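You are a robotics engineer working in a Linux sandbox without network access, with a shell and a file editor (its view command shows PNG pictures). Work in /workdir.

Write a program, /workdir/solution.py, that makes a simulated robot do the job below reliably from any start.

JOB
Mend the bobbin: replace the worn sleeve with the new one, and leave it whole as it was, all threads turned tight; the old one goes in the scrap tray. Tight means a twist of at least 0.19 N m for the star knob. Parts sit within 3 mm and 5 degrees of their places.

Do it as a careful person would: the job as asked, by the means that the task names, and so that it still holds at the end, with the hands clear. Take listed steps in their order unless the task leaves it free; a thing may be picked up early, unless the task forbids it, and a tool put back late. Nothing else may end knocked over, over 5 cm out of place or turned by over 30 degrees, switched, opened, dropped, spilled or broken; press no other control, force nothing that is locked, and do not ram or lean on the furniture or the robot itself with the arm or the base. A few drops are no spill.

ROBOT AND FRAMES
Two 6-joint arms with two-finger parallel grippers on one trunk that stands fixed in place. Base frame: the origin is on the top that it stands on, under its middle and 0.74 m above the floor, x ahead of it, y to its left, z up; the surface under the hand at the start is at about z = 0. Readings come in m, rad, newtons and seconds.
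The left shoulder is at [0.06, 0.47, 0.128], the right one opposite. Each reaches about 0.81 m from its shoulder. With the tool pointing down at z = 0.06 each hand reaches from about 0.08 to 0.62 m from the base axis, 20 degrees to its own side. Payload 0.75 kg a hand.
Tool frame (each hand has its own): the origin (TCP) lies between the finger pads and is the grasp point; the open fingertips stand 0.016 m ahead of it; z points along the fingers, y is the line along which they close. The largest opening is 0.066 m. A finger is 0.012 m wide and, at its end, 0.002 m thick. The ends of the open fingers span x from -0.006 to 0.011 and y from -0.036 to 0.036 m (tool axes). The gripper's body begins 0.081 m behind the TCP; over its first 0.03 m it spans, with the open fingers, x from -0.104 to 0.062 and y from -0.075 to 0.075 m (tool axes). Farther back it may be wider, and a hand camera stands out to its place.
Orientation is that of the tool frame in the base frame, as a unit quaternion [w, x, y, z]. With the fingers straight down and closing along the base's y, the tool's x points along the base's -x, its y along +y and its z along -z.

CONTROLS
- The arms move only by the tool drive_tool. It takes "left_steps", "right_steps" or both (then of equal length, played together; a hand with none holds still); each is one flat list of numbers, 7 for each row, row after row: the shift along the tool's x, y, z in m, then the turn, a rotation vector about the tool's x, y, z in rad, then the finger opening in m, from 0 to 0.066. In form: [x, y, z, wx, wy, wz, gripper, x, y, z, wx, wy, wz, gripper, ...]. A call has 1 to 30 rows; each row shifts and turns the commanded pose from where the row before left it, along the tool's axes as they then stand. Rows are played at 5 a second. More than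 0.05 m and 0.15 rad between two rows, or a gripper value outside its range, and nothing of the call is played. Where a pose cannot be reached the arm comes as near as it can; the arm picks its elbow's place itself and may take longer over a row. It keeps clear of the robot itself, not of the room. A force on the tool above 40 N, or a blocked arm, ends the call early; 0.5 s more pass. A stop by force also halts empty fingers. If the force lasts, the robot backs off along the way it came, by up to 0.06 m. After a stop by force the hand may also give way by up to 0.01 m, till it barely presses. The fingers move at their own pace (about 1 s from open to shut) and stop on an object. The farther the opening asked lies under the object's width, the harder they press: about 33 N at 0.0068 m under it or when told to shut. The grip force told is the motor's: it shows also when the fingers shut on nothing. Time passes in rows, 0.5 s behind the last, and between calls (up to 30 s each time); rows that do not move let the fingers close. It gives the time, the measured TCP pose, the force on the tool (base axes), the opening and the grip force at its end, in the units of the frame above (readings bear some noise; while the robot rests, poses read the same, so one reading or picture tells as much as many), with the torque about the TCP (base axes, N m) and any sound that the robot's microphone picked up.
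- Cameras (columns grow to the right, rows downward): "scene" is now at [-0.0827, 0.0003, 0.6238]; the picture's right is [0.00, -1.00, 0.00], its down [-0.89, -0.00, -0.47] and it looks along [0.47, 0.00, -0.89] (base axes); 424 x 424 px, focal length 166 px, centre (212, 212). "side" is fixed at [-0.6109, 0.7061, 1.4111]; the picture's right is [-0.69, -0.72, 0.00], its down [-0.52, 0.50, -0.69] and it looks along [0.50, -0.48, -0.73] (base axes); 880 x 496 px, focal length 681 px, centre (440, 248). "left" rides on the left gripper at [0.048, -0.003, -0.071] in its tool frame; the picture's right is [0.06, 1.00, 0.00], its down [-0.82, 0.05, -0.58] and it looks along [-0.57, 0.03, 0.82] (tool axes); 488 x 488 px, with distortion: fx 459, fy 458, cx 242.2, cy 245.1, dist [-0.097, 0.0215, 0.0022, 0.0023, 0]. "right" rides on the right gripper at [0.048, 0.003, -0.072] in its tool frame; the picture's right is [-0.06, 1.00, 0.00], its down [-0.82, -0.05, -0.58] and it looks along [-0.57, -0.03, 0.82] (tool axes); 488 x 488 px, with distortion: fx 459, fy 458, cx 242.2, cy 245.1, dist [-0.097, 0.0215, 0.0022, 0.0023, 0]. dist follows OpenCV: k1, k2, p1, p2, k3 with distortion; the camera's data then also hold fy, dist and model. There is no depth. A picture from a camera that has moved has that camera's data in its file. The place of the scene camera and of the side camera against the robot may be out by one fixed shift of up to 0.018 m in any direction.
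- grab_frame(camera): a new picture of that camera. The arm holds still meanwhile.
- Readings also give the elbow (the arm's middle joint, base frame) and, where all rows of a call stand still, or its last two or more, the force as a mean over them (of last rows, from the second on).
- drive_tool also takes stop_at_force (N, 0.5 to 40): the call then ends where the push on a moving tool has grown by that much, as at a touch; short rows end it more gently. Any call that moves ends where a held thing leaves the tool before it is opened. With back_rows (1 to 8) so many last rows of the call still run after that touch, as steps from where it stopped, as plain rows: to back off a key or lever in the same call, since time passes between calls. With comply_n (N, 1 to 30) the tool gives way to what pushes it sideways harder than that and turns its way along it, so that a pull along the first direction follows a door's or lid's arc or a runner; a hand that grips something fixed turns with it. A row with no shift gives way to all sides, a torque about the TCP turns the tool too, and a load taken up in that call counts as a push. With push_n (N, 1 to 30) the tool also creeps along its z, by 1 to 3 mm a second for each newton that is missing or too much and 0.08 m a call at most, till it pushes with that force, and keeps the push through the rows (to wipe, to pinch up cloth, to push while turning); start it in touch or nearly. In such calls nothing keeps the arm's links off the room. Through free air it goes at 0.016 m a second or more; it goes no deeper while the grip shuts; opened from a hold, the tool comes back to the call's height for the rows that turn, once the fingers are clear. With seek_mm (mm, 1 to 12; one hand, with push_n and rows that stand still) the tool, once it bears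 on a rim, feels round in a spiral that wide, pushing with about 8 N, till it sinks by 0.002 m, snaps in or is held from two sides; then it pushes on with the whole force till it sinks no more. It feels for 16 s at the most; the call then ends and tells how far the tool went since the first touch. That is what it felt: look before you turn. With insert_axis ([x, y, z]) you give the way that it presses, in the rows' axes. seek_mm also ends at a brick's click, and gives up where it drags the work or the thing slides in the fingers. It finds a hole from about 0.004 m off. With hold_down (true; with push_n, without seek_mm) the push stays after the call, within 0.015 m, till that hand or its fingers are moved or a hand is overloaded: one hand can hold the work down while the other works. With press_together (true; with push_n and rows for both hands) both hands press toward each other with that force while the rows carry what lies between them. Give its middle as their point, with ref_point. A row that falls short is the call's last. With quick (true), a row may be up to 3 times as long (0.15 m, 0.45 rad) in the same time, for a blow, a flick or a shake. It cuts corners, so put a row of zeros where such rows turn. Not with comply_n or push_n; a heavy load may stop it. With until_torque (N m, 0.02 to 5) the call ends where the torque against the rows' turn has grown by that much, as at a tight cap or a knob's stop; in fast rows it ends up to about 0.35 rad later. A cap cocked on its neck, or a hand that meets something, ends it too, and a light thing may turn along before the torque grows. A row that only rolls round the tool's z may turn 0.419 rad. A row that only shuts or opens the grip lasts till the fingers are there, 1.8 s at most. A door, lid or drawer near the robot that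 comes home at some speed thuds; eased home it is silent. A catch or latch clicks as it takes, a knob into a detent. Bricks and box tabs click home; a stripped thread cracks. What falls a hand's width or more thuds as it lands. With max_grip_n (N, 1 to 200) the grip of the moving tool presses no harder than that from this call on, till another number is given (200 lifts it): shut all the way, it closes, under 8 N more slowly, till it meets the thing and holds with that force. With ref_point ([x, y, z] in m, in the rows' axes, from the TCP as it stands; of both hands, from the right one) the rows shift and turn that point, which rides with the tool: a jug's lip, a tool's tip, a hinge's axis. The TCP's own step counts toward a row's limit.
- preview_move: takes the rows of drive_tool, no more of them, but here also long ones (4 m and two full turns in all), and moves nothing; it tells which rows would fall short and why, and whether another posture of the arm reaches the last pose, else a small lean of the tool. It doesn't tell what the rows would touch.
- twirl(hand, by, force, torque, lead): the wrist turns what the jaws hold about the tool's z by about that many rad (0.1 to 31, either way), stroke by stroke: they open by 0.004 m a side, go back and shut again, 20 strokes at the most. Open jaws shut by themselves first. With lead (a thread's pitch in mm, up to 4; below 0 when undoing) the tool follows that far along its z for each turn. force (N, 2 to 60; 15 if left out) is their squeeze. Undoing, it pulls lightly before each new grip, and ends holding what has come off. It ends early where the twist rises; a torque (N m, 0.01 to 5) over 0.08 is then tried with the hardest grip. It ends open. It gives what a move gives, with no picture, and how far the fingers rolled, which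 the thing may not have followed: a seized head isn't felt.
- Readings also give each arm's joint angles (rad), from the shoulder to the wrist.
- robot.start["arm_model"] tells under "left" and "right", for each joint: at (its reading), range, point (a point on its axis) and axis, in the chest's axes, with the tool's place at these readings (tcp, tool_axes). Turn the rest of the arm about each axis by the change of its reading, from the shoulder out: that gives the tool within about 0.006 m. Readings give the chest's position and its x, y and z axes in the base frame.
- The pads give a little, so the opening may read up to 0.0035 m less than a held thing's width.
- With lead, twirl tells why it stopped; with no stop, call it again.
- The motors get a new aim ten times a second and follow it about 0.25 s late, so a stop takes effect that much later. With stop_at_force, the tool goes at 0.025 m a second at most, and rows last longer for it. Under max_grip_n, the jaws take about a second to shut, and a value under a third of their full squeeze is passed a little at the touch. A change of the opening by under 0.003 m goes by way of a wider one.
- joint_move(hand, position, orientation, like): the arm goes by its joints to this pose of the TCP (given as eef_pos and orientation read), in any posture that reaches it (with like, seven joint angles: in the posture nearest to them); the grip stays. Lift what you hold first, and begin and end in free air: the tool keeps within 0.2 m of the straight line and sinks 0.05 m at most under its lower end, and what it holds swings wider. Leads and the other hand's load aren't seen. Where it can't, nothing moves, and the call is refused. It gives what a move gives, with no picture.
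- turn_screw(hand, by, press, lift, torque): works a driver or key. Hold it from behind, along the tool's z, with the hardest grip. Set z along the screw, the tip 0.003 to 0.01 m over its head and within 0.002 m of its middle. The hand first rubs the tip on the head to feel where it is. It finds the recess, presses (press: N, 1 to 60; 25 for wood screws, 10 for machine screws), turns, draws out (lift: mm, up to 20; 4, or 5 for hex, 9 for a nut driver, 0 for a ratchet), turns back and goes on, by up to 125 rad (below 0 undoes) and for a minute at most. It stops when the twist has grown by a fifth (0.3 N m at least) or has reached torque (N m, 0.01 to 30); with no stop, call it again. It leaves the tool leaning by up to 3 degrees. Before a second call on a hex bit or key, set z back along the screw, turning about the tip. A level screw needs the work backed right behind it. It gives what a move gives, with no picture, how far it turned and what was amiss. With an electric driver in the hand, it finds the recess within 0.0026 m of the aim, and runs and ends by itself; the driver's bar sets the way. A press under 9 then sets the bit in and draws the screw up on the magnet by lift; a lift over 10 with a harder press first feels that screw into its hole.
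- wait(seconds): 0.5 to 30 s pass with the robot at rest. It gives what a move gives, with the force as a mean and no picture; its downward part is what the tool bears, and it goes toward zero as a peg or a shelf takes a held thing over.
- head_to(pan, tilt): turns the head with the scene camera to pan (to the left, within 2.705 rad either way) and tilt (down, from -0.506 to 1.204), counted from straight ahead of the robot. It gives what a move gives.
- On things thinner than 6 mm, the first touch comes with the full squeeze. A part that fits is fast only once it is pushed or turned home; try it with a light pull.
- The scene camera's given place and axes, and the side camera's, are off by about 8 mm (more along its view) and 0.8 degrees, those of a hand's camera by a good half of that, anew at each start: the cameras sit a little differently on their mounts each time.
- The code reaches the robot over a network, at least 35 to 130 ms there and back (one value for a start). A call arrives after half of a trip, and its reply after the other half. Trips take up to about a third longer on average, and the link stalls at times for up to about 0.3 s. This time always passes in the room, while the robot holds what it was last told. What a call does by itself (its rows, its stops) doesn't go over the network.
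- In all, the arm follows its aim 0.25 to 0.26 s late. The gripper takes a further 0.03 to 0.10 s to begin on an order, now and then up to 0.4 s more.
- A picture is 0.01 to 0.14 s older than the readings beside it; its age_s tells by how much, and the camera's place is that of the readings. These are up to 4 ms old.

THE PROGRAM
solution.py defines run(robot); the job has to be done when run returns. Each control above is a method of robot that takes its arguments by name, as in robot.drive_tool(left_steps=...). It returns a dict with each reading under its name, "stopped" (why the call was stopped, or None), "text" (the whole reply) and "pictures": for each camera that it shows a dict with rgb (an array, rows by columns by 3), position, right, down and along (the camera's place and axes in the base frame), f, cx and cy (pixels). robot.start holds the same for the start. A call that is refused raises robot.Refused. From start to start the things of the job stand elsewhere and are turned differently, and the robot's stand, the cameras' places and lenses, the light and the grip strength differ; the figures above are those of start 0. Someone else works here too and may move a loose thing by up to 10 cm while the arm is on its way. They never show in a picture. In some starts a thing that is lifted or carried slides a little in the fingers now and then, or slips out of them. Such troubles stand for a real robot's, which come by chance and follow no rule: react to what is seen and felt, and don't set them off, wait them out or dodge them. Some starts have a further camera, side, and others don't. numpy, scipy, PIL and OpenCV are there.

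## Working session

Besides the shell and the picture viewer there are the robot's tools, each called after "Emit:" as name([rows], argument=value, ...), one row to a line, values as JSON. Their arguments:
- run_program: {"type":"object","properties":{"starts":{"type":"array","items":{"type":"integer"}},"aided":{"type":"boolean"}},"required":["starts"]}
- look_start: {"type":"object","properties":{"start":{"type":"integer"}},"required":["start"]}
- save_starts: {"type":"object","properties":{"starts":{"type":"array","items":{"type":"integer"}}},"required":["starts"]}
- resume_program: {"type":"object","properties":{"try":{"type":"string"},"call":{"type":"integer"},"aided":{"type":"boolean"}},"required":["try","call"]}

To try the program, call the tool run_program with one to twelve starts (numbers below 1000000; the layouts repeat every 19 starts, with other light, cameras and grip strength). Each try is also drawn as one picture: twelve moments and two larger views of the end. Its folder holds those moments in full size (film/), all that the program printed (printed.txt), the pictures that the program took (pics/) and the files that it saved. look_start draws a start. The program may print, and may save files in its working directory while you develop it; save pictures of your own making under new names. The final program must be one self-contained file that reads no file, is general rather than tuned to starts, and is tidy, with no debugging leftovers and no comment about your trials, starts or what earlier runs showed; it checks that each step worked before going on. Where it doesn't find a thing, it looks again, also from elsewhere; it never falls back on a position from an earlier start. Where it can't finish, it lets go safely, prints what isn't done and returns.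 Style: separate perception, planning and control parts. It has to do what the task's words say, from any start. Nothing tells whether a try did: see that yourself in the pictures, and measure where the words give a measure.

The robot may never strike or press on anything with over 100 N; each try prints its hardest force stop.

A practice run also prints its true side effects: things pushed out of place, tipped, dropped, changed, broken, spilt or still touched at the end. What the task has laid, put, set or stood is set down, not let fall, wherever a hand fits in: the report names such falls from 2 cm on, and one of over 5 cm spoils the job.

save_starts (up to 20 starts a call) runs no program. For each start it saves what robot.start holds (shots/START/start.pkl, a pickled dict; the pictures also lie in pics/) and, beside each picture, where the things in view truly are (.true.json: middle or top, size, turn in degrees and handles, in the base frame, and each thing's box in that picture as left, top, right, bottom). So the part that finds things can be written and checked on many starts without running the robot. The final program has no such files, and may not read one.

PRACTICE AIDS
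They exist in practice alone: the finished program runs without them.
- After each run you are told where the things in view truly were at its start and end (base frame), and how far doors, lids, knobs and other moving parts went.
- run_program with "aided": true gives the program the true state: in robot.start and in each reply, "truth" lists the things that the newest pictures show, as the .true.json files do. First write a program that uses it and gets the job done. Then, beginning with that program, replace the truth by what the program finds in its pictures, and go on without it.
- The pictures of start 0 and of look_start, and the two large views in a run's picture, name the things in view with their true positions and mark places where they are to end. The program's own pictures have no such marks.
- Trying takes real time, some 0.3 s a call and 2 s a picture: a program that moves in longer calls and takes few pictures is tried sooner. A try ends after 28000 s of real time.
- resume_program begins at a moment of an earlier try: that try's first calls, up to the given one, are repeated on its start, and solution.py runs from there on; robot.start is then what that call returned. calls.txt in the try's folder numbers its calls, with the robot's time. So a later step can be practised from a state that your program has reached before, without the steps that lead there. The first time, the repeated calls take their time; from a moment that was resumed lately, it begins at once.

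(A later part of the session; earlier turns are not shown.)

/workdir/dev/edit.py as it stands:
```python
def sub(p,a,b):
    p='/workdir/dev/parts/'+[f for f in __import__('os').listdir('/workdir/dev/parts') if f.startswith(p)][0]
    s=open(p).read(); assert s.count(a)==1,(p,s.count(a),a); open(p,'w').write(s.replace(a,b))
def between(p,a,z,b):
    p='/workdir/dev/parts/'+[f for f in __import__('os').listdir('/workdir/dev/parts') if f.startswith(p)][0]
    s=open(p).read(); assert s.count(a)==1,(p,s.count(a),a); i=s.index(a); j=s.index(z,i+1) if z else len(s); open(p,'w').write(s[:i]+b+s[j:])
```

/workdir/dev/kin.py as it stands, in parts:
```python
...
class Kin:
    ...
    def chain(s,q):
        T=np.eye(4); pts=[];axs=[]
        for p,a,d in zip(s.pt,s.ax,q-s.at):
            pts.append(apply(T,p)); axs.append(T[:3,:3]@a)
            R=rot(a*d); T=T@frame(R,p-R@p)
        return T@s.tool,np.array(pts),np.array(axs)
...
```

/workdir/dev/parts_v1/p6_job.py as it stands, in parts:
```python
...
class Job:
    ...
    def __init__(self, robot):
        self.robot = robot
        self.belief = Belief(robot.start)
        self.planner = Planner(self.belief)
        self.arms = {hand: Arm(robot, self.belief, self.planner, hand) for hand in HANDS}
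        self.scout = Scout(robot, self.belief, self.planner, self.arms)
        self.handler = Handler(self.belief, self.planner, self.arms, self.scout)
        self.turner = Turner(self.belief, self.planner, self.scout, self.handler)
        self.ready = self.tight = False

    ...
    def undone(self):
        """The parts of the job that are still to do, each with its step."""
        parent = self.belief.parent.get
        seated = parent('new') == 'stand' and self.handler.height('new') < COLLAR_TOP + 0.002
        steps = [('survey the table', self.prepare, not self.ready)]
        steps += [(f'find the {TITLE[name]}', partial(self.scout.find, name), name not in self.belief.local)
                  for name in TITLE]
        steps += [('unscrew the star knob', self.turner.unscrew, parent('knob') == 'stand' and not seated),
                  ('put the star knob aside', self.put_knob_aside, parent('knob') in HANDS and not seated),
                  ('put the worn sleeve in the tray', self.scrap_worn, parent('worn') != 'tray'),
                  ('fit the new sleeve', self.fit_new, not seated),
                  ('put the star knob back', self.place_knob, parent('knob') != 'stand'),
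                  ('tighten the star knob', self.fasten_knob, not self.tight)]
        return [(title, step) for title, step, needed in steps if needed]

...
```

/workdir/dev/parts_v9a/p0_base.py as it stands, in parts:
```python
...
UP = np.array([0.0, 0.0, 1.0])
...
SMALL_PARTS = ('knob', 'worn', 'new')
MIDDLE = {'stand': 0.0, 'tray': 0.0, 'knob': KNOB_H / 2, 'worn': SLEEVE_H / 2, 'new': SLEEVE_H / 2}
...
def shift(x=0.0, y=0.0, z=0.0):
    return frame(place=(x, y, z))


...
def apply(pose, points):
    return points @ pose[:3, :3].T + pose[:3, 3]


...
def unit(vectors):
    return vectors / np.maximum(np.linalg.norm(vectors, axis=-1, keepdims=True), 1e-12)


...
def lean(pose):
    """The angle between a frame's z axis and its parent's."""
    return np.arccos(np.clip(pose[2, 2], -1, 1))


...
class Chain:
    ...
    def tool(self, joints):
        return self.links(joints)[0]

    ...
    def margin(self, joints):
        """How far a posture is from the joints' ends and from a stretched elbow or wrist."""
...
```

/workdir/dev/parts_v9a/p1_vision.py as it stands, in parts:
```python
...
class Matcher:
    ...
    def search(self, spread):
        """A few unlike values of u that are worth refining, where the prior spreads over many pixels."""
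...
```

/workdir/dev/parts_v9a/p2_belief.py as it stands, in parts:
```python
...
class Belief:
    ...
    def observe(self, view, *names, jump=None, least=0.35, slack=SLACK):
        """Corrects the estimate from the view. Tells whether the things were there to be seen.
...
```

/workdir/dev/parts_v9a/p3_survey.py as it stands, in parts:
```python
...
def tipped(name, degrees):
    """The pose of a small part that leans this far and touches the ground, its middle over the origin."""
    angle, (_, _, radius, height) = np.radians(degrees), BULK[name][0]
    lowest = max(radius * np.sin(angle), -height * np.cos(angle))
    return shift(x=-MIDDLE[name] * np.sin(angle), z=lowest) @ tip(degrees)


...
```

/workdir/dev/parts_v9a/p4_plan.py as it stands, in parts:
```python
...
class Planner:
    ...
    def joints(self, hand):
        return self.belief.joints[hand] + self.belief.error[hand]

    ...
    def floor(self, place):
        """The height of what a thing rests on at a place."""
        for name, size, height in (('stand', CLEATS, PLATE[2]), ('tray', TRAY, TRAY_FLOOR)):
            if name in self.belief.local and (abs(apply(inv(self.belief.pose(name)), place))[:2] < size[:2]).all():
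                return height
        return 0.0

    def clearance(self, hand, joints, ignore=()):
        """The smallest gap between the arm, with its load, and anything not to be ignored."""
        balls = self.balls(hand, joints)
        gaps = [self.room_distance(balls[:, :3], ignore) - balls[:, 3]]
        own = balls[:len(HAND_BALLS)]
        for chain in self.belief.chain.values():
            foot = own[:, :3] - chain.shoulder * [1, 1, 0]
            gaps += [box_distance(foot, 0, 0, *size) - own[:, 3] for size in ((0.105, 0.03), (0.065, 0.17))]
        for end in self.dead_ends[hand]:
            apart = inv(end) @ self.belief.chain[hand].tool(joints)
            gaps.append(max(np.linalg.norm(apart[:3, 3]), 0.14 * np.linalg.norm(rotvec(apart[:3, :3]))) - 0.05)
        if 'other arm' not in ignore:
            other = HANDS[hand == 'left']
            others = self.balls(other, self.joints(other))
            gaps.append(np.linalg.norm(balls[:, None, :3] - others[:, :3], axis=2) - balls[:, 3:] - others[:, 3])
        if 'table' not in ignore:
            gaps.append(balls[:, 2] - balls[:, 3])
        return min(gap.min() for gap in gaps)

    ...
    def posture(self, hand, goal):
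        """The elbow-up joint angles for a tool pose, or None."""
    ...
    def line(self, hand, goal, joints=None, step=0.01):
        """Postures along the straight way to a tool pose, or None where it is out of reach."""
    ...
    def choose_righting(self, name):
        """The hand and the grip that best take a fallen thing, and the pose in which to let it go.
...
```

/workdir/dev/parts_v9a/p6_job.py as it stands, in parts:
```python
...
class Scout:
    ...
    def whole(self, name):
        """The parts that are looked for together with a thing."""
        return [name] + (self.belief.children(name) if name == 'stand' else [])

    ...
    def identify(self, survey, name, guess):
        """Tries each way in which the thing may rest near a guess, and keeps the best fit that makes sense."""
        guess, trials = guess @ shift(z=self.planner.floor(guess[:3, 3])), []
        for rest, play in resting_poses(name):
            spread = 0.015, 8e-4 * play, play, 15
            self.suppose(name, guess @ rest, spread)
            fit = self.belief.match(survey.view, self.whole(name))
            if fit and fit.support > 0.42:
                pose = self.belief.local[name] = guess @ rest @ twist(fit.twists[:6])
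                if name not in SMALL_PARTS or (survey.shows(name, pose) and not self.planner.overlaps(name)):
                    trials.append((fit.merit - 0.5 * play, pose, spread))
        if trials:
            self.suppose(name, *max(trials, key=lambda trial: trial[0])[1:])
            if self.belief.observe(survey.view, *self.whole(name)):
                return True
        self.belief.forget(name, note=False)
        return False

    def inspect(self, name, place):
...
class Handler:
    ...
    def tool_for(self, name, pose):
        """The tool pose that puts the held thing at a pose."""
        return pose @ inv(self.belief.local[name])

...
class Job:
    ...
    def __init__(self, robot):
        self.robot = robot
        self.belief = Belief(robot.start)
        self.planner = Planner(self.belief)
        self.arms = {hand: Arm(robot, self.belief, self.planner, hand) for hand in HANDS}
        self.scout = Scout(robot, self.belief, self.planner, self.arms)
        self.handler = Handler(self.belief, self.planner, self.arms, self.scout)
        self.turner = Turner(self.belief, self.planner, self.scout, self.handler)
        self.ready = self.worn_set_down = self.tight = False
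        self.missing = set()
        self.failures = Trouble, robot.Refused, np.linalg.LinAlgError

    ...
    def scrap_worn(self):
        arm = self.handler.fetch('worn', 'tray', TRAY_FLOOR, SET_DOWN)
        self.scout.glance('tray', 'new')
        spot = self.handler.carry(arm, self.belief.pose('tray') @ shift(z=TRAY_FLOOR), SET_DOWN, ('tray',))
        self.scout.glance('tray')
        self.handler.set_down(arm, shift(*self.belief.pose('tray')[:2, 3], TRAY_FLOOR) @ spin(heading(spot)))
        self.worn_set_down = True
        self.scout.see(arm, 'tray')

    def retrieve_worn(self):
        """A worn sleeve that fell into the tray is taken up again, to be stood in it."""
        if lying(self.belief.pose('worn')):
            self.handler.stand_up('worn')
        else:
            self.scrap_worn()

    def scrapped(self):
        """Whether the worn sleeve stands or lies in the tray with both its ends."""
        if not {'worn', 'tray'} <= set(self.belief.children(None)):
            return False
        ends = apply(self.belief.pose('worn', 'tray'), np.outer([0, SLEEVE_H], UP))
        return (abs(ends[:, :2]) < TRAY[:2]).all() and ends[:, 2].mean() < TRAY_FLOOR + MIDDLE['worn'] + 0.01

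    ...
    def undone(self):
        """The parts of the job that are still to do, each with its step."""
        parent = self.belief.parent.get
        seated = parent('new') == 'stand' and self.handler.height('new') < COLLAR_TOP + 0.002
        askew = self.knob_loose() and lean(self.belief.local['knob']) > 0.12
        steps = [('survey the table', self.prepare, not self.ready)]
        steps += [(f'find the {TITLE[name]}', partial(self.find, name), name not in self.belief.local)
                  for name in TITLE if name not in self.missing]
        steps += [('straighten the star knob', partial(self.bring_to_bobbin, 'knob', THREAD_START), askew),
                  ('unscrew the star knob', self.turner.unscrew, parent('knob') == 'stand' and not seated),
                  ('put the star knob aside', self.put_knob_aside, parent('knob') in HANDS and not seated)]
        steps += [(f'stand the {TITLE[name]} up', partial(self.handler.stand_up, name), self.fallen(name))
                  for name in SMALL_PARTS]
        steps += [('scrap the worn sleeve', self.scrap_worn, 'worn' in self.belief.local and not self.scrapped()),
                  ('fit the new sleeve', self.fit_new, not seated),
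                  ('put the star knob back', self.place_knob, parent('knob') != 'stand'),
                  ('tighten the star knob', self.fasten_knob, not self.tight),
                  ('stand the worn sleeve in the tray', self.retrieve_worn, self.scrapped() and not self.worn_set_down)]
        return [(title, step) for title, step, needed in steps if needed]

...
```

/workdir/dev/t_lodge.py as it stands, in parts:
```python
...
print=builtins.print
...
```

```bash
cd /workdir; export OMP_NUM_THREADS=1 OPENBLAS_NUM_THREADS=1; grep -n "def require" -A22 dev/parts/p2_belief.py; cat > dev/t_rt.py <<'E'
import sys,builtins,time,glob; sys.path.insert(0,'/workdir/dev')
from t_lodge import *
np.set_printoptions(precision=3,suppress=True,linewidth=200)
def load(f): return pickle.load(open(sorted(glob.glob(f))[0],'rb'))[0]
for a,z,name in (('runs/064_start81/ck_16_*','runs/064_start81/ck_17_*','knob'),('runs/064_start82/ck_07_*','runs/064_start82/ck_08_*','worn')):
    hand,grip,spot=load(a).planner.choose_righting(name)
    job=load(z); b,p=job.belief,job.planner; ch=b.chain[hand]
    goal=job.handler.tool_for(name,shift(z=0.05)@spot); G=p.posture(hand,goal); J=p.joints(hand)
    print(name,hand,'from',J,ch.margin(J),p.clearance(hand,J),'to',G,ch.margin(G),p.clearance(hand,G)); print(ch.low,ch.high)
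    print('tool z',ch.tool(J)[:3,2],goal[:3,2])
    for level in (0.1,0.14,0.18,0.22,0.26,0.3):
        row=[]
        for inw in (0,0.06,0.12):
            legs=[]
            for j in (J,G):
                pose=ch.tool(j); rise=max(0,level-pose[2,3]); back=unit((ch.shoulder-pose[:3,3])*[1,1,0])*inw
                first=[j]+(p.line(hand,shift(z=min(rise,.05))@pose,j,.02) or []); second=p.line(hand,shift(*back[:2],rise)@pose,first[-1],.02); legs.append(second and first+second)
            if not all(legs): row.append([bool(l) for l in legs]); continue
            mid=list(np.linspace(legs[0][-1],legs[1][-1],30))
            row.append([round(float(min(p.clearance(hand,q) for q in part)),3) for part in (legs[0],mid,legs[1])])
        print(level,row)
E
python3 dev/t_rt.py
```

```text
123:    def require(self, name, within, misfit, deviations):
124-        """Takes in that misfit(the thing's pose in the other frame) is about zero."""
125-        pose = self.pose(name, within)
126-        slope = np.array([misfit(pose @ twist(step)) - misfit(pose) for step in 1e-5 * np.eye(6)]).T / 1e-5
127-        rates = slope @ self.sway(name, within)
128-        expected = rates @ self.cov @ rates.T + np.diag(np.square(deviations))
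129-        self.correct(rates, expected, -misfit(pose), 0 * expected)
130-
131-    def match(self, view, names, slack=SLACK):
132-        """Fits the named things in the view; slack is the error of the drawing itself."""
133-        eye = view.camera + ' eye'
134-        things = {name: (self.pose(name, eye), DRAWINGS[name]) for name in self.things()}
135-        if view.camera in names:
136-            opening = self.opening[view.camera]
137-            things = {view.camera: (self.pose(view.camera, eye), lambda shape: draw_fingers(shape, opening))}
138-        elif view.camera in HANDS:
139-            view.hide_fingers(self.pose(view.camera, eye), self.opening[view.camera])
140-        rates = np.vstack([self.sway(name, eye) for name in names])
141-        expected = rates @ self.cov @ rates.T + np.kron(np.eye(len(names)), slack)
142-        basis = np.linalg.cholesky(expected)
143-        fit = Matcher(view, things, names, basis).fit()
144-        if fit:
145-            fit.twists = basis @ fit.u
knob left from [ 0.773  0.154  2.046  0.765  0.955 -1.832] 0.8054600546347734 0.0037248353490007763 to [ 1.046  0.945  0.797 -0.494  2.154 -0.628] 0.04540320396145514 0.027355380956365388
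[-3.054 -1.815  0.035 -3.054 -1.833 -3.054] [3.054 1.222 3.107 3.054 2.199 3.054]
tool z [-0.31  -0.489 -0.815] [ 0.008  0.776 -0.631]
0.1 [[True, False], [0.004, -0.031, -0.008], [0.004, -0.041, -0.044]]
0.14 [[True, False], [0.004, -0.005, -0.004], [0.004, -0.016, -0.032]]
0.18 [[True, False], [True, False], [0.004, 0.024, -0.013]]
0.22 [[True, False], [True, False], [0.004, 0.064, 0.002]]
0.26 [[True, False], [True, False], [True, False]]
0.3 [[True, False], [True, False], [True, False]]
worn left from [ 0.822  0.944  0.851  0.794  1.555 -2.314] 0.27781397730542223 0.005367416262515663 to [ 1.847 -0.12   2.488 -1.726  0.704 -0.922] 0.5537208280586915 0.04407698648700679
[-3.054 -1.815  0.035 -3.054 -1.833 -3.054] [3.054 1.222 3.107 3.054 2.199 3.054]
tool z [-0.619 -0.382 -0.687] [ 0.45  -0.755 -0.476]
0.1 [[0.005, -0.032, 0.044], [-0.005, -0.008, 0.044], [-0.005, 0.005, 0.021]]
0.14 [[0.005, -0.031, 0.044], [-0.004, -0.007, 0.044], [-0.005, 0.018, 0.021]]
0.18 [[0.005, -0.024, 0.044], [-0.001, 0.02, 0.044], [-0.004, 0.021, 0.021]]
0.22 [[False, True], [-0.001, 0.046, 0.044], [-0.003, 0.031, 0.031]]
0.26 [[False, True], [-0.0, 0.078, 0.044], [-0.001, 0.06, 0.044]]
0.3 [[False, True], [0.001, 0.078, 0.044], [-0.001, 0.078, 0.044]]
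```

```bash
cd /workdir; export OMP_NUM_THREADS=1 OPENBLAS_NUM_THREADS=1; python3 - <<'E'
import sys; sys.path.insert(0,'dev')
from edit import *
# no second handling of a worn sleeve that is in the tray
sub('p6',"self.ready = self.worn_set_down = self.tight = False","self.ready = self.tight = False")
sub('p6',"        self.worn_set_down = True\n","")
between('p6','    def retrieve_worn(self):','    def scrapped(self):','')
sub('p6',''', not self.tight),
                  ('stand the worn sleeve in the tray', self.retrieve_worn, self.scrapped() and not self.worn_set_down)]
''',''', not self.tight)]
''')
# altitude, and things do not sink into the floor
sub('p4','''    def clearance(self, hand, joints, ignore=()):''','''    def altitude(self, name, pose):
        """How far a small part's lowest point is over the floor under it."""
        return pose[2, 3] - tipped(name, np.degrees(lean(pose)))[2, 3] - self.floor(apply(pose, UP * MIDDLE[name]))

    def clearance(self, hand, joints, ignore=()):''')
sub('p6','''            if self.belief.observe(survey.view, *self.whole(name)):
                return True
''','''            if self.belief.observe(survey.view, *self.whole(name)):
                if name in SMALL_PARTS and self.belief.pose(name)[2, 3] < tipped(name, np.degrees(lean(pose)))[2, 3]:
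                    pass
                return True
''')
E
git diff --stat 2>/dev/null | tail -1; grep -n "def identify" -A24 dev/parts/p6_job.py; grep -n "def correct" -B1 -A22 dev/parts/p2_belief.py; grep -h "^      \(knob\|worn\|new\): .*true" runs/064_start*/log.txt | grep -v "| in " | python3 -c "
import sys,re,numpy as np
d=[]
for l in sys.stdin:
    m=re.search(r'\[([^\]]*)\] tilt (\S+).*true \[([^\]]*)\] tilt (\S+)',l); a=np.array(m[1].split(),float); t=np.array(m[3].split(','),float)
    if np.hypot(*(a-t)[:2])<0.02: d.append(a[2]-t[2])
print(len(d),np.percentile(np.array(d)*1e3,[0,2,10,50,90,98,100]).round(1))"
```

```text
118:    def identify(self, survey, name, guess):
119-        """Tries each way in which the thing may rest near a guess, and keeps the best fit that makes sense."""
120-        guess, trials = guess @ shift(z=self.planner.floor(guess[:3, 3])), []
121-        for rest, play in resting_poses(name):
122-            spread = 0.015, 8e-4 * play, play, 15
123-            self.suppose(name, guess @ rest, spread)
124-            fit = self.belief.match(survey.view, self.whole(name))
125-            if fit and fit.support > 0.42:
126-                pose = self.belief.local[name] = guess @ rest @ twist(fit.twists[:6])
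127-                if name not in SMALL_PARTS or (survey.shows(name, pose) and not self.planner.overlaps(name)):
128-                    trials.append((fit.merit - 0.5 * play, pose, spread))
129-        if trials:
130-            self.suppose(name, *max(trials, key=lambda trial: trial[0])[1:])
131-            if self.belief.observe(survey.view, *self.whole(name)):
132-                if name in SMALL_PARTS and self.belief.pose(name)[2, 3] < tipped(name, np.degrees(lean(pose)))[2, 3]:
133-                    pass
134-                return True
135-        self.belief.forget(name, note=False)
136-        return False
137-
138-    def inspect(self, name, place):
139-        """Looks at a place with a free hand's camera. Tells whether the thing was found."""
140-        for arm in self.nearest_arms(place):
141-            pose = None if arm.load() else self.planner.vantage(arm.hand, place)
142-            if pose is not None:
111-
112:    def correct(self, rates, expected, change, left):
113-        """Updates from a quantity whose covariance fell from expected to left as it moved by change."""
114-        gain = self.cov @ rates.T @ np.linalg.inv(expected)
115-        self.cov = self.cov - gain @ (expected - left) @ gain.T
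116-        self.cov = (self.cov + self.cov.T) / 2
117-        step = gain @ change
118-        for hand in HANDS:
119-            self.error[hand] = self.error[hand] + step[self.block[hand]]
120-        for name in self.local:
121-            self.local[name] = self.local[name] @ twist(step[self.block[name]])
122-
123-    def require(self, name, within, misfit, deviations):
124-        """Takes in that misfit(the thing's pose in the other frame) is about zero."""
125-        pose = self.pose(name, within)
126-        slope = np.array([misfit(pose @ twist(step)) - misfit(pose) for step in 1e-5 * np.eye(6)]).T / 1e-5
127-        rates = slope @ self.sway(name, within)
128-        expected = rates @ self.cov @ rates.T + np.diag(np.square(deviations))
129-        self.correct(rates, expected, -misfit(pose), 0 * expected)
130-
131-    def match(self, view, names, slack=SLACK):
132-        """Fits the named things in the view; slack is the error of the drawing itself."""
133-        eye = view.camera + ' eye'
134-        things = {name: (self.pose(name, eye), DRAWINGS[name]) for name in self.things()}
366 [-10.1  -9.5  -7.8  -2.    0.    0.7   1.3]
```

```bash
cd /workdir && ls dev/parts && wc -l dev/parts/* && diff -r dev/parts dev/parts_v9a; cmp solution.py runs/054_start135/solution.py && echo "solution is v8"
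```

```text
p0_base.py
p1_vision.py
p2_belief.py
p3_survey.py
p4_plan.py
p5_control.py
p6_job.py
   179 dev/parts/p0_base.py
   363 dev/parts/p1_vision.py
   167 dev/parts/p2_belief.py
   157 dev/parts/p3_survey.py
   320 dev/parts/p4_plan.py
   177 dev/parts/p5_control.py
   664 dev/parts/p6_job.py
  2027 total
diff -r dev/parts/p4_plan.py dev/parts_v9a/p4_plan.py
128,131d127
<     def altitude(self, name, pose):
<         """How far a small part's lowest point is over the floor under it."""
<         return pose[2, 3] - tipped(name, np.degrees(lean(pose)))[2, 3] - self.floor(apply(pose, UP * MIDDLE[name]))
< 
diff -r dev/parts/p6_job.py dev/parts_v9a/p6_job.py
132,133d131
<                 if name in SMALL_PARTS and self.belief.pose(name)[2, 3] < tipped(name, np.degrees(lean(pose)))[2, 3]:
<                     pass
518c516
<         self.ready = self.tight = False
---
>         self.ready = self.worn_set_down = self.tight = False
552a551
>         self.worn_set_down = True
554a554,560
>     def retrieve_worn(self):
>         """A worn sleeve that fell into the tray is taken up again, to be stood in it."""
>         if lying(self.belief.pose('worn')):
>             self.handler.stand_up('worn')
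>         else:
>             self.scrap_worn()
> 
610c616,617
<                   ('tighten the star knob', self.fasten_knob, not self.tight)]
---
>                   ('tighten the star knob', self.fasten_knob, not self.tight),
>                   ('stand the worn sleeve in the tray', self.retrieve_worn, self.scrapped() and not self.worn_set_down)]
solution is v8
```

```bash
cd /workdir && cat dev/parts/p6_job.py
```

```text
# =================================================================================================
# Skills: looking for things and handling them
# =================================================================================================

class Scout:
    """Takes the cameras to where they can see, and finds what is lost."""

    SCENE_SLACK = doubt(0.002, 0.002, 1, 1)

    def __init__(self, robot, belief, planner, arms):
        self.robot, self.belief, self.planner, self.arms = robot, belief, planner, arms
        self.studied, self.first_survey = set(), None

    def nearest_arms(self, place):
        return sorted(self.arms.values(), key=lambda arm: np.linalg.norm(arm.chain.shoulder - place))

    def travel(self, arm, goal):
        """Only one arm works at a time."""
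        self.arms[HANDS[arm.hand == 'left']].park()
        arm.travel(goal)

    def whole(self, name):
        """The parts that are looked for together with a thing."""
        return [name] + (self.belief.children(name) if name == 'stand' else [])

    def scene(self, known):
        view = View(self.robot.grab_frame(camera='scene')['pictures']['scene'], 'scene')
        return Survey(view, self.belief.pose('scene eye'), known(HANDS))

    def overview(self):
        """Surveys the table with both arms out of the way, and notes where the leaflet stands."""
        for arm in self.arms.values():
            arm.park()
        survey = self.scene(self.planner.known_balls)
        self.planner.leaflet = survey.leaflet()
        return survey

    def lose(self, name):
        self.belief.forget(name)
        raise Trouble(f'the {TITLE[name]} is not where it was')

    def glance(self, *names):
        """Checks loose things on the table with the scene camera, as far as the arms leave them in view."""
        survey = self.scene(self.planner.robot_balls)
        survey.view.hidden[~survey.open] = 1
        for name in names:
            if self.belief.parent[name] is None and self.belief.match(survey.view, [name], self.SCENE_SLACK):
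                jump = level_doubt(name, self.belief.pose(name), 0.01, 1e-4, 0.1, 10)
                if not self.belief.observe(survey.view, name, jump=jump, least=0.45, slack=self.SCENE_SLACK):
                    self.lose(name)

    def see(self, arm, name):
        """Corrects a thing's pose from the hand's camera. A loose thing that is not there is lost."""
        if name == 'stand' or self.belief.parent[name] == 'stand':
            return self.see_bobbin(arm)
        pose = self.belief.pose(name)
        self.belief.loosen(name, level_doubt(name, pose, 5e-4, 1e-5, 0.02, 3))
        jump, least = level_doubt(name, pose, 0.01, 0.001, 0.5, 15), 0.28 if lying(pose) else 0.35
        if not self.belief.observe(arm.look(), name, jump=jump, least=least):
            self.lose(name)

    def see_bobbin(self, arm):
        """Where the bobbin looks wrong, both its place and the arm's errors are put in doubt."""
        self.belief.loosen('stand', doubt(4e-4, 1e-5, 0.02, 0.4))
        if not self.belief.observe(arm.look(), *self.whole('stand'), jump=doubt(0.004, 0.002, 0.5, 2), least=0.4):
            self.belief.loosen('stand', doubt(0.01, 5e-4, 0.1, 3))
            self.belief.loosen(arm.hand, np.diag(Belief.JOINT_ERROR ** 2) / 4)
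            self.studied.discard(arm.hand)
            raise Trouble('the bobbin does not look as expected')

    def beside_bobbin(self, arm, turn, height):
        """Takes the hand's camera to where it sees the bobbin from above and from one side."""
        stand = self.belief.pose('stand')
        away = stand[:3, 3] - arm.chain.shoulder
        poses = [headed(stand, np.arctan2(away[1], away[0]) + turn + aside) @ shift(x=-0.03) @ grip_pose(height, tilt)
                 for tilt in (0, 15, -15) for aside in (0, 0.5, -0.5)]
        pose = next((pose for pose in poses if self.planner.ease(arm.hand, [pose]) > 0.3), None)
        if pose is not None:
            self.travel(arm, pose)
        return pose is not None

    def study_bobbin(self, arm):
        """Looks at the bobbin from three sides, once for each arm. That also shows up the arm's errors."""
        if arm.hand not in self.studied:
            for turn, height in ((0, 0.215), (2, 0.2), (-2, 0.2)):
                if self.beside_bobbin(arm, turn, height):
                    with suppress(Trouble):
                        self.see_bobbin(arm)
            self.studied.add(arm.hand)

    def suppose(self, name, pose, spread):
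        """Puts a thing into the belief. The bobbin is whole when it is first found."""
        self.belief.place(name, pose, level_doubt(name, pose, *spread) + doubt(0, 0, 0, 15 * lying(pose)))
        if name == 'stand':
            self.mount('worn', COLLAR_TOP, 3e-4)
            self.mount('knob', DRUM_TOP, 5e-4, 0, 15)

    def mount(self, name, height, height_doubt, angle=0.0, angle_doubt=1):
        """Takes a thing to sit on the bobbin's axis."""
        self.belief.place(name, shift(z=height) @ spin(angle), doubt(3e-4, height_doubt, 0.2, angle_doubt), 'stand')

    def guesses(self, survey, name, others=()):
        """Where a thing may be, the nearest to where it was last seen first."""
        poses = [pose for pose in (*others, *survey.guesses(name)) if not survey.on_leaflet(pose, self.planner.leaflet)]
        if name in self.belief.last_seen:
            poses.sort(key=lambda pose: np.linalg.norm(pose[:2, 3] - self.belief.last_seen[name][:2]))
        return poses[:5]

    def spot(self, survey, name):
        """Takes a thing to stand upright where the scene camera sees it."""
        for pose in self.guesses(survey, name):
            self.suppose(name, pose, (0.02, 0.0007, 0.15, 5))
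            if self.belief.observe(survey.view, *self.whole(name), least=0.5, slack=self.SCENE_SLACK):
                return True
            self.belief.forget(name, note=False)
        return False

    def identify(self, survey, name, guess):
        """Tries each way in which the thing may rest near a guess, and keeps the best fit that makes sense."""
        guess, trials = guess @ shift(z=self.planner.floor(guess[:3, 3])), []
        for rest, play in resting_poses(name):
            spread = 0.015, 8e-4 * play, play, 15
            self.suppose(name, guess @ rest, spread)
            fit = self.belief.match(survey.view, self.whole(name))
            if fit and fit.support > 0.42:
                pose = self.belief.local[name] = guess @ rest @ twist(fit.twists[:6])
                if name not in SMALL_PARTS or (survey.shows(name, pose) and not self.planner.overlaps(name)):
                    trials.append((fit.merit - 0.5 * play, pose, spread))
        if trials:
            self.suppose(name, *max(trials, key=lambda trial: trial[0])[1:])
            if self.belief.observe(survey.view, *self.whole(name)):
                if name in SMALL_PARTS and self.belief.pose(name)[2, 3] < tipped(name, np.degrees(lean(pose)))[2, 3]:
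                    pass
                return True
        self.belief.forget(name, note=False)
        return False

    def inspect(self, name, place):
        """Looks at a place with a free hand's camera. Tells whether the thing was found."""
        for arm in self.nearest_arms(place):
            pose = None if arm.load() else self.planner.vantage(arm.hand, place)
            if pose is not None:
                self.travel(arm, pose)
                view, eye = arm.look(), arm.hand + ' eye'
                view.hide_fingers(self.belief.pose(arm.hand, eye), self.belief.opening[arm.hand])
                survey = Survey(view, self.belief.pose(eye), self.planner.known_balls(()))
                guesses = self.guesses(survey, name) + [shift(*place[:2])] * (name in SMALL_PARTS)
                return any(self.identify(survey, name, guess) for guess in guesses)
        return False

    def perched(self, view, name):
        """Tries each way in which a part may sit loose on the bobbin, and keeps the best fit."""
        trials = []
        for pose, cov in perches(name):
            self.belief.place(name, pose, cov, 'stand')
            fit = self.belief.match(view, [name])
            if fit and fit.support > 0.5:
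                trials.append((fit.merit, pose, cov))
        if trials:
            self.belief.place(name, *max(trials, key=lambda trial: trial[0])[1:], 'stand')
            return self.belief.observe(view, name)
        self.belief.forget(name, note=False)
        return False

    def fell_back(self, name):
        """Whether a part that was lost over the bobbin has come to sit on it, as seen from up to three sides."""
        stand = self.belief.pose('stand')[:3, 3]
        if np.linalg.norm((self.belief.last_seen.get(name, stand + 1) - stand)[:2]) > 0.03:
            return False
        arm = next(arm for arm in self.nearest_arms(stand) if not arm.load())
        for turn in (0, 2, -2):
            if self.beside_bobbin(arm, turn, 0.25):
                view = arm.look()
                self.belief.observe(view, *self.whole('stand'))
                if self.perched(view, name):
                    return True
        return False

    def find(self, name):
        """Looks for a thing with the scene camera, then place by place with the hands' cameras."""
        if name in SMALL_PARTS and self.fell_back(name):
            return True
        survey = self.overview()
        if (name not in SMALL_PARTS or any(map(Arm.load, self.arms.values()))) and self.spot(survey, name):
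            return True
        hint = self.belief.last_seen.get(name, np.array([0.22, 0, 0]))
        grid = [np.array([x, y, 0]) for x in (0.1, 0.26, 0.42) for y in np.arange(-0.45, 0.4, 0.16)]
        grid.sort(key=lambda point: np.linalg.norm((point - hint)[:2]))
        changes = survey.changes(self.first_survey, self.planner.known_balls(HANDS, flat=False))
        places = [pose[:3, 3] for pose in self.guesses(survey, name, changes)]
        return any(self.inspect(name, place) for place in places + [hint] + grid)


class Handler:
    """Picks things up, carries them and sets them down."""

    # A sleeve that is squeezed goes oval and binds on the drum.
    GRIP_FORCE = {'knob': 25, 'worn': 7, 'new': 7}
    GRIP_WIDTH = {'knob': (0.026, 0.058), 'worn': (0.045, 0.059), 'new': (0.045, 0.059)}

    def __init__(self, belief, planner, arms, scout):
        self.belief, self.planner, self.arms, self.scout = belief, planner, arms, scout

    def holder(self, name):
        return self.arms.get(self.belief.parent.get(name))

    def height(self, name):
        return self.belief.pose(name, 'stand')[2, 3]

    def off_axis(self, name):
        return np.hypot(*self.belief.pose(name, 'stand')[:2, 3])

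    def tool_for(self, name, pose):
        """The tool pose that puts the held thing at a pose."""
        return pose @ inv(self.belief.local[name])

    def on_axis(self, name, height):
        """The tool pose that puts the held thing on the bobbin's axis at a height, turned as it is."""
        goal = self.belief.pose('stand') @ shift(z=height)
        return self.tool_for(name, goal @ spin(heading(inv(goal) @ self.belief.pose(name))))

    def close_on(self, arm, name):
        low, high = self.GRIP_WIDTH[name]
        if not low < arm.fingers(0, self.GRIP_FORCE[name]) < high:
            raise Trouble(f'the grip on the {TITLE[name]} failed')

    def hold(self, arm, name):
        self.belief.attach(name, arm.hand, doubt(0.001, 5e-4, 0.5, 4))
        self.check_hold(arm)

    def check_hold(self, arm):
        """Measures how the load lies in the hand, and gives it up as lost if the fingers have shut."""
        name, view = arm.load(), arm.look()
        if arm.reading('opening') < self.GRIP_WIDTH[name][0]:
            self.belief.forget(name)
            raise Trouble(f'the {TITLE[name]} slipped out of the fingers')
        play = self.belief.grip_play(name)
        self.belief.loosen(name, 0.3 * play)
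        for scale in (9, 60):
            if self.belief.observe(view, name, jump=scale * play, least=0.3):
                break
        return view

    def watch(self, arm):
        """Measures the load and the bobbin under it in one view."""
        name, view = arm.load(), self.check_hold(arm)
        self.belief.loosen('stand', doubt(3e-4, 1e-5, 0.02, 0.3))
        self.belief.observe(view, *self.scout.whole('stand'))
        overlap = DRUM_TOP - self.height(name)
        if name != 'knob' and overlap > 0.006 and self.off_axis(name) < min(0.004 + overlap / 2, 0.025):
            ends = np.outer([0, min(overlap, SLEEVE_H)], UP)
            self.belief.require(name, 'stand', lambda pose: apply(pose, ends)[:, :2].ravel(), [3e-4] * 4)

    def take(self, arm, name, grip):
        """Comes down on a thing, looking on the way, grips it and lifts it."""
        on_bobbin = self.belief.parent[name] == 'stand'
        self.scout.travel(arm, self.planner.approach(name, grip, 0.075))
        self.scout.see(arm, name)
        arm.settle(self.planner.approach(name, grip, 0.045), 0.002)
        self.scout.see(arm, name)
        arm.settle(self.planner.approach(name, grip, 0.036))
        arm.settle(self.planner.approach(name, grip, 0), 0.0015)
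        self.scout.see(arm, name)
        self.close_on(arm, name)
        self.hold(arm, name)
        if on_bobbin:
            self.draw_off(arm)
        else:
            arm.rise(arm.pose()[2, 3] + 0.03)
            self.check_hold(arm)

    def draw_off(self, arm):
        """Raises the load along the bobbin's axis until it is clear of the stud."""
        name = arm.load()
        for _ in range(12):
            height = self.height(name)
            if height > STUD_TOP + 0.008 or self.off_axis(name) > 0.03:
                return
            arm.expect_free(arm.slide(self.on_axis(name, min(height + 0.025, STUD_TOP + 0.016)),
                                      free=False, pace=0.005))
            self.watch(arm)
        raise Trouble(f'the {TITLE[name]} does not come off')

    def carry(self, arm, goal, heights, ignore=()):
        """Brings the load to the first of some heights over a goal. Returns the goal as it is turned."""
        name = arm.load()
        self.draw_off(arm)
        _, goal = self.planner.turn_to_suit(arm.hand, goal, [inv(self.belief.local[name])], heights, ignore)
        if goal is None:
            raise Trouble(f'the {arm.hand} hand has no room')
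        self.scout.travel(arm, self.tool_for(name, goal @ shift(z=heights[0])))
        return goal

    def touch_down(self, arm, spot):
        """Lowers the load on to a spot under it until the arm lags."""
        name = arm.load()
        self.check_hold(arm)
        arm.settle(self.tool_for(name, shift(z=0.01) @ spot), 0.002, 0.002)
        self.check_hold(arm)
        for depth in (0.003, 0.007, 0.011):
            arm.slide(self.tool_for(name, shift(z=-depth) @ spot), free=False, pace=0.003)
            self.check_hold(arm)
            if self.belief.pose(name)[2, 3] > spot[2, 3] - depth + 0.0015:
< truncated lines 304-348 >
...ef.pose(target) @ shift(z=floor), (target, *self.belief.children(target))
        arm = self.holder(name)
        if arm and self.planner.turn_to_suit(arm.hand, goal, [inv(self.belief.local[name])], heights, ignore)[0] > 0:
            return arm
        plan = None if arm else self.plan_fetch(name, goal, heights, ignore)
        if plan is None:
            if not arm:
                plans = (self.plan_fetch(name, spot, SET_DOWN, overlap=overlap)
                         for overlap, spot in product(OVERLAPS, self.planner.free_spots(HANDS, name)[:3]))
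                arm, grip = next(filter(None, plans), (None, None))
                if not arm:
                    raise Trouble(f'no hand reaches the {TITLE[name]}')
                self.take(arm, name, grip)
            self.set_aside(arm, HANDS)
            plan = self.plan_fetch(name, goal, heights, ignore)
        if plan is None:
            raise Trouble(f'no hand can bring the {TITLE[name]} to the {TITLE[target]}')
        if target == 'stand' or self.belief.parent[name] == 'stand':
            self.scout.study_bobbin(plan[0])
        self.take(plan[0], name, plan[1])
        return plan[0]

    def enter(self, arm, mouth, depth):
        """Feeds the load over a mouth on the bobbin's axis. It sinks only while it is within a funnel."""
        name = arm.load()
        for gap in (0.026, 0.018):
            self.watch(arm)
            arm.expect_free(arm.slide(self.on_axis(name, mouth + gap)))
        arm.expect_free(arm.slide(shift(z=-0.006) @ arm.pose()))
        lowest, stalls = np.inf, 0
        for _ in range(30):
            self.watch(arm)
            pose = self.belief.pose(name, 'stand')
            x, y, height = pose[:3, 3]
            if height < mouth - depth:
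                return
            if height < lowest - 0.001:
                lowest, stalls = height, 0
            if stalls > 3 or lean(pose) > 0.06:
                break
            sinks = height < mouth or np.hypot(x, y) < 0.0009 + 0.25 * max(0, height - mouth - 0.003)
            stalls += sinks and height < mouth + 0.002
            arm.nudge(-self.belief.pose('stand')[:3, :3] @ [0.7 * x, 0.7 * y, 0.0025 * sinks])
        raise Trouble(f'the {TITLE[name]} does not go on to the bobbin')

    def lower(self, arm, heights, lag):
        """Lowers the load along the bobbin's axis, with no more push than the soft arm's lag gives."""
        name = arm.load()
        for height in heights:
            for _ in range(3):
                arm.expect_free(arm.slide(self.on_axis(name, height), free=False, pace=0.004))
                self.watch(arm)
                if self.height(name) < height + lag:
                    break
            else:
                raise Trouble(f'the {TITLE[name]} catches on the bobbin')

    def leave_on_bobbin(self, arm):
        """Lets go of the load on the bobbin's axis, rises and looks at it."""
        name = arm.load()
        pose = self.belief.pose(name, 'stand')
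        self.scout.mount(name, pose[2, 3], 0.002, heading(pose), 5)
        arm.fingers(WIDE_OPEN)
        arm.rise(arm.pose()[2, 3] + 0.05)
        view = arm.look()
        self.belief.observe(view, *self.scout.whole('stand'))
        if not self.belief.observe(view, name, jump=doubt(5e-4, 0.008, 1, 15)):
            self.belief.forget(name)
            raise Trouble(f'the {TITLE[name]} did not stay on the bobbin')


class Turner:
    """Turns the knob on its stud, stroke by stroke, and watches it rise or sink."""

    GRIP = spin(np.pi / 6) @ grip_pose(GRIPS['knob'][0])
    ROLL_END = 2.8
    # The motor's torque at which the knob is tight. It includes the wrist's own friction.
    TIGHT_TWIST = 0.5

    def __init__(self, belief, planner, scout, handler):
        self.belief, self.planner, self.scout, self.handler = belief, planner, scout, handler

    def over_knob(self, arm, height=0.0):
        """The tool pose on the stud's axis for a grip on the knob, with the roll as it is."""
        goal = self.belief.pose('stand') @ shift(z=self.handler.height('knob') + height) @ self.GRIP
        return goal @ spin(heading(inv(goal) @ arm.pose()))

    def reach(self):
        """Brings the open fingers of the nearer hand round the knob."""
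        arm = self.scout.nearest_arms(self.belief.pose('stand')[:3, 3])[0]
        self.scout.study_bobbin(arm)
        self.scout.travel(arm, self.over_knob(arm, 0.05))
        self.scout.see(arm, 'knob')
        arm.settle(self.over_knob(arm, 0.035), 0.0015)
        arm.settle(self.over_knob(arm), 0.002)
        self.scout.see(arm, 'knob')
        return arm

    def grip(self, arm, side):
        """Winds the open hand back towards one end of its roll and shuts it on two opposite lobes."""
        phase = heading(self.belief.pose('knob', arm.hand) @ self.GRIP)
        spare = (side * (side * self.ROLL_END - arm.rolled() - phase)) % (np.pi / 3)
        arm.expect_free(arm.roll(side * (self.ROLL_END - spare)))
        arm.settle(self.over_knob(arm))
        self.handler.close_on(arm, 'knob')
        return arm.rolled()

    def release(self, arm, gripped_at):
        """Opens the fingers after a stroke. Returns how much the knob rose."""
        before, turned = self.belief.local['knob'], arm.rolled() - gripped_at
        arm.fingers(WIDE_OPEN)
        height = np.clip(before[2, 3] - turned / 2 / np.pi * PITCH, DRUM_TOP, THREAD_START + 0.001)
        self.scout.mount('knob', height, 0.001, heading(before) - turned, 10)
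        self.scout.see(arm, 'knob')
        return self.handler.height('knob') - before[2, 3]

    def unscrew(self):
        """Turns the knob until it rises no more, and takes it off."""
        arm = self.reach()
        for _ in range(16):
            gripped_at = self.grip(arm, 1)
            arm.roll(-self.ROLL_END)
            if self.release(arm, gripped_at) < 0.0004 and self.handler.height('knob') > THREAD_START - 0.0015:
                break
        else:
            raise Trouble('the star knob does not come loose')
        self.grip(arm, -1)
        self.handler.hold(arm, 'knob')
        self.handler.draw_off(arm)

    def tighten(self, arm):
        """One stroke: briskly while the seat is far, then in small steps. Tells whether it ended tight."""
        free_turn = (self.handler.height('knob') - DRUM_TOP - 0.001) / PITCH * 2 * np.pi
        stiff = free_turn > 0.3 and arm.roll(min(arm.rolled() + free_turn, self.ROLL_END), until_torque=0.35)
        angle = arm.command[5] * arm.roll_sign()
        while arm.twist() < self.TIGHT_TWIST and angle < self.ROLL_END - 0.01:
            angle = min(angle + (0.03 if stiff or arm.twist() > 0.17 else 0.2), self.ROLL_END)
            arm.expect_free(arm.roll(angle, pace=0.13))
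        return arm.twist() >= self.TIGHT_TWIST

    def screw_down(self):
        """Turns the knob down until it is tight. Tells whether it is then on its seat."""
        arm, idle = self.reach(), 0
        while idle < 4:
            gripped_at = self.grip(arm, -1)
            arm.slide(shift(z=-0.002) @ arm.pose(), free=False)
            tight = self.tighten(arm)
            idle += self.release(arm, gripped_at) > -0.0005
            if tight:
                arm.rise(arm.pose()[2, 3] + 0.04)
                self.scout.see(arm, 'knob')
                return self.handler.height('knob') < DRUM_TOP + 0.0015
        return False


# =================================================================================================
# The job
# =================================================================================================

class Job:
    """Takes the next step that the believed state calls for, until none is left."""

    def __init__(self, robot):
        self.robot = robot
        self.belief = Belief(robot.start)
        self.planner = Planner(self.belief)
        self.arms = {hand: Arm(robot, self.belief, self.planner, hand) for hand in HANDS}
        self.scout = Scout(robot, self.belief, self.planner, self.arms)
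        self.handler = Handler(self.belief, self.planner, self.arms, self.scout)
        self.turner = Turner(self.belief, self.planner, self.scout, self.handler)
        self.ready = self.tight = False
        self.missing = set()
        self.failures = Trouble, robot.Refused, np.linalg.LinAlgError

    def prepare(self):
        """Clears the view, learns where each hand's camera sits from its fingers, and surveys the table."""
        first = View(self.robot.start['pictures']['scene'], 'scene')
        self.planner.leaflet = Survey(first, self.belief.pose('scene eye')).leaflet()
        for arm in self.arms.values():
            arm.rise(0.32)
            arm.park()
            arm.anchor()
            for width in (0.012, WIDE_OPEN):
                arm.fingers(width)
                self.belief.observe(arm.look(), arm.hand, slack=doubt(5e-4, 7e-4, 0.3, 0.3))
        survey = self.scout.first_survey = self.scout.overview()
        for name in ('stand', 'tray', 'new'):
            self.scout.spot(survey, name)
        self.ready = True

    def find(self, name):
        if not self.scout.find(name):
            self.missing.add(name)

    def put_knob_aside(self):
        arm = self.handler.holder('knob')
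        self.scout.glance('tray', 'new')
        self.handler.set_aside(arm, [arm.hand])

    def scrap_worn(self):
        arm = self.handler.fetch('worn', 'tray', TRAY_FLOOR, SET_DOWN)
        self.scout.glance('tray', 'new')
        spot = self.handler.carry(arm, self.belief.pose('tray') @ shift(z=TRAY_FLOOR), SET_DOWN, ('tray',))
        self.scout.glance('tray')
        self.handler.set_down(arm, shift(*self.belief.pose('tray')[:2, 3], TRAY_FLOOR) @ spin(heading(spot)))
        self.scout.see(arm, 'tray')

    def scrapped(self):
        """Whether the worn sleeve stands or lies in the tray with both its ends."""
        if not {'worn', 'tray'} <= set(self.belief.children(None)):
            return False
        ends = apply(self.belief.pose('worn', 'tray'), np.outer([0, SLEEVE_H], UP))
        return (abs(ends[:, :2]) < TRAY[:2]).all() and ends[:, 2].mean() < TRAY_FLOOR + MIDDLE['worn'] + 0.01

    def fallen(self, name):
        """Whether a part lies where it has to be picked up again."""
        loose = name in self.belief.children(None) and not (name == 'worn' and self.scrapped())
        return loose and lying(self.belief.pose(name))

    def knob_loose(self):
        """Whether the knob is on its stud, but too high to be held by the thread."""
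        return self.belief.parent.get('knob') == 'stand' and self.handler.height('knob') > THREAD_START - 0.004

    def bring_to_bobbin(self, name, seat):
        heights = (STUD_TOP + 0.03, seat)
        arm = self.handler.fetch(name, 'stand', 0, heights)
        self.handler.carry(arm, self.belief.pose('stand'), heights, self.scout.whole('stand'))
        return arm

    def fit_new(self):
        arm = self.bring_to_bobbin('new', COLLAR_TOP)
        self.handler.enter(arm, DRUM_TOP, 0.007)
        self.handler.lower(arm, np.linspace(DRUM_TOP - 0.018, COLLAR_TOP - 0.003, 7), 0.006)
        self.handler.leave_on_bobbin(arm)

    def place_knob(self):
        arm = self.bring_to_bobbin('knob', THREAD_START)
        self.handler.enter(arm, STUD_TOP, 0.0035)
        self.handler.leave_on_bobbin(arm)

    def fasten_knob(self):
        self.tight = self.turner.screw_down()
        if not self.tight:
            self.turner.unscrew()
            raise Trouble('the star knob did not run down its thread')

    def undone(self):
        """The parts of the job that are still to do, each with its step."""
        parent = self.belief.parent.get
        seated = parent('new') == 'stand' and self.handler.height('new') < COLLAR_TOP + 0.002
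        askew = self.knob_loose() and lean(self.belief.local['knob']) > 0.12
        steps = [('survey the table', self.prepare, not self.ready)]
        steps += [(f'find the {TITLE[name]}', partial(self.find, name), name not in self.belief.local)
                  for name in TITLE if name not in self.missing]
        steps += [('straighten the star knob', partial(self.bring_to_bobbin, 'knob', THREAD_START), askew),
                  ('unscrew the star knob', self.turner.unscrew, parent('knob') == 'stand' and not seated),
                  ('put the star knob aside', self.put_knob_aside, parent('knob') in HANDS and not seated)]
        steps += [(f'stand the {TITLE[name]} up', partial(self.handler.stand_up, name), self.fallen(name))
                  for name in SMALL_PARTS]
        steps += [('scrap the worn sleeve', self.scrap_worn, 'worn' in self.belief.local and not self.scrapped()),
                  ('fit the new sleeve', self.fit_new, not seated),
                  ('put the star knob back', self.place_knob, parent('knob') != 'stand'),
                  ('tighten the star knob', self.fasten_knob, not self.tight)]
        return [(title, step) for title, step, needed in steps if needed]

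    def recover(self, let_go):
        """Finds out what the hands still hold and may set it down. An empty hand opens and rises clear.

        A knob that sat loose on its stud may have been upset, and is looked for anew.
        """
        if self.knob_loose():
            self.belief.forget('knob')
        for arm in self.arms.values():
            with suppress(*self.failures):
                if arm.load():
                    self.handler.check_hold(arm)
                    if let_go:
                        self.handler.set_aside(arm, [arm.hand])
            with suppress(*self.failures):
                if not arm.load():
                    arm.fingers(WIDE_OPEN)
                    arm.rise(0.2)
                    arm.anchor()

    def mend(self):
        """Tries a failed step again, every third time with a new grip. Only the worn sleeve may stay lost."""
        failed = Counter()
        for _ in range(60):
            if not self.undone() or self.missing - {'worn'} or max(failed.values(), default=0) > 8:
                return
            title, step = self.undone()[0]
            try:
                step()
            except self.failures as failure:
                print(f'Could not {title} this time: {failure}')
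                failed[title] += 1
                self.recover(let_go=failed[title] % 3 == 0)

    def leave(self):
        """Sets down whatever is still held, and takes the hands clear."""
        for arm in self.arms.values():
            with suppress(*self.failures):
                if arm.load():
                    self.handler.set_aside(arm, [arm.hand])
            with suppress(*self.failures):
                arm.park()

    def report(self):
        undone = [f'find the {TITLE[name]}' for name in self.missing] + [title for title, _ in self.undone()]
        return 'Not done: ' + ', '.join(undone) + '.' if undone else 'The bobbin is mended.'


def run(robot):
    job = Job(robot)
    job.mend()
    job.leave()
    print(job.report())
```

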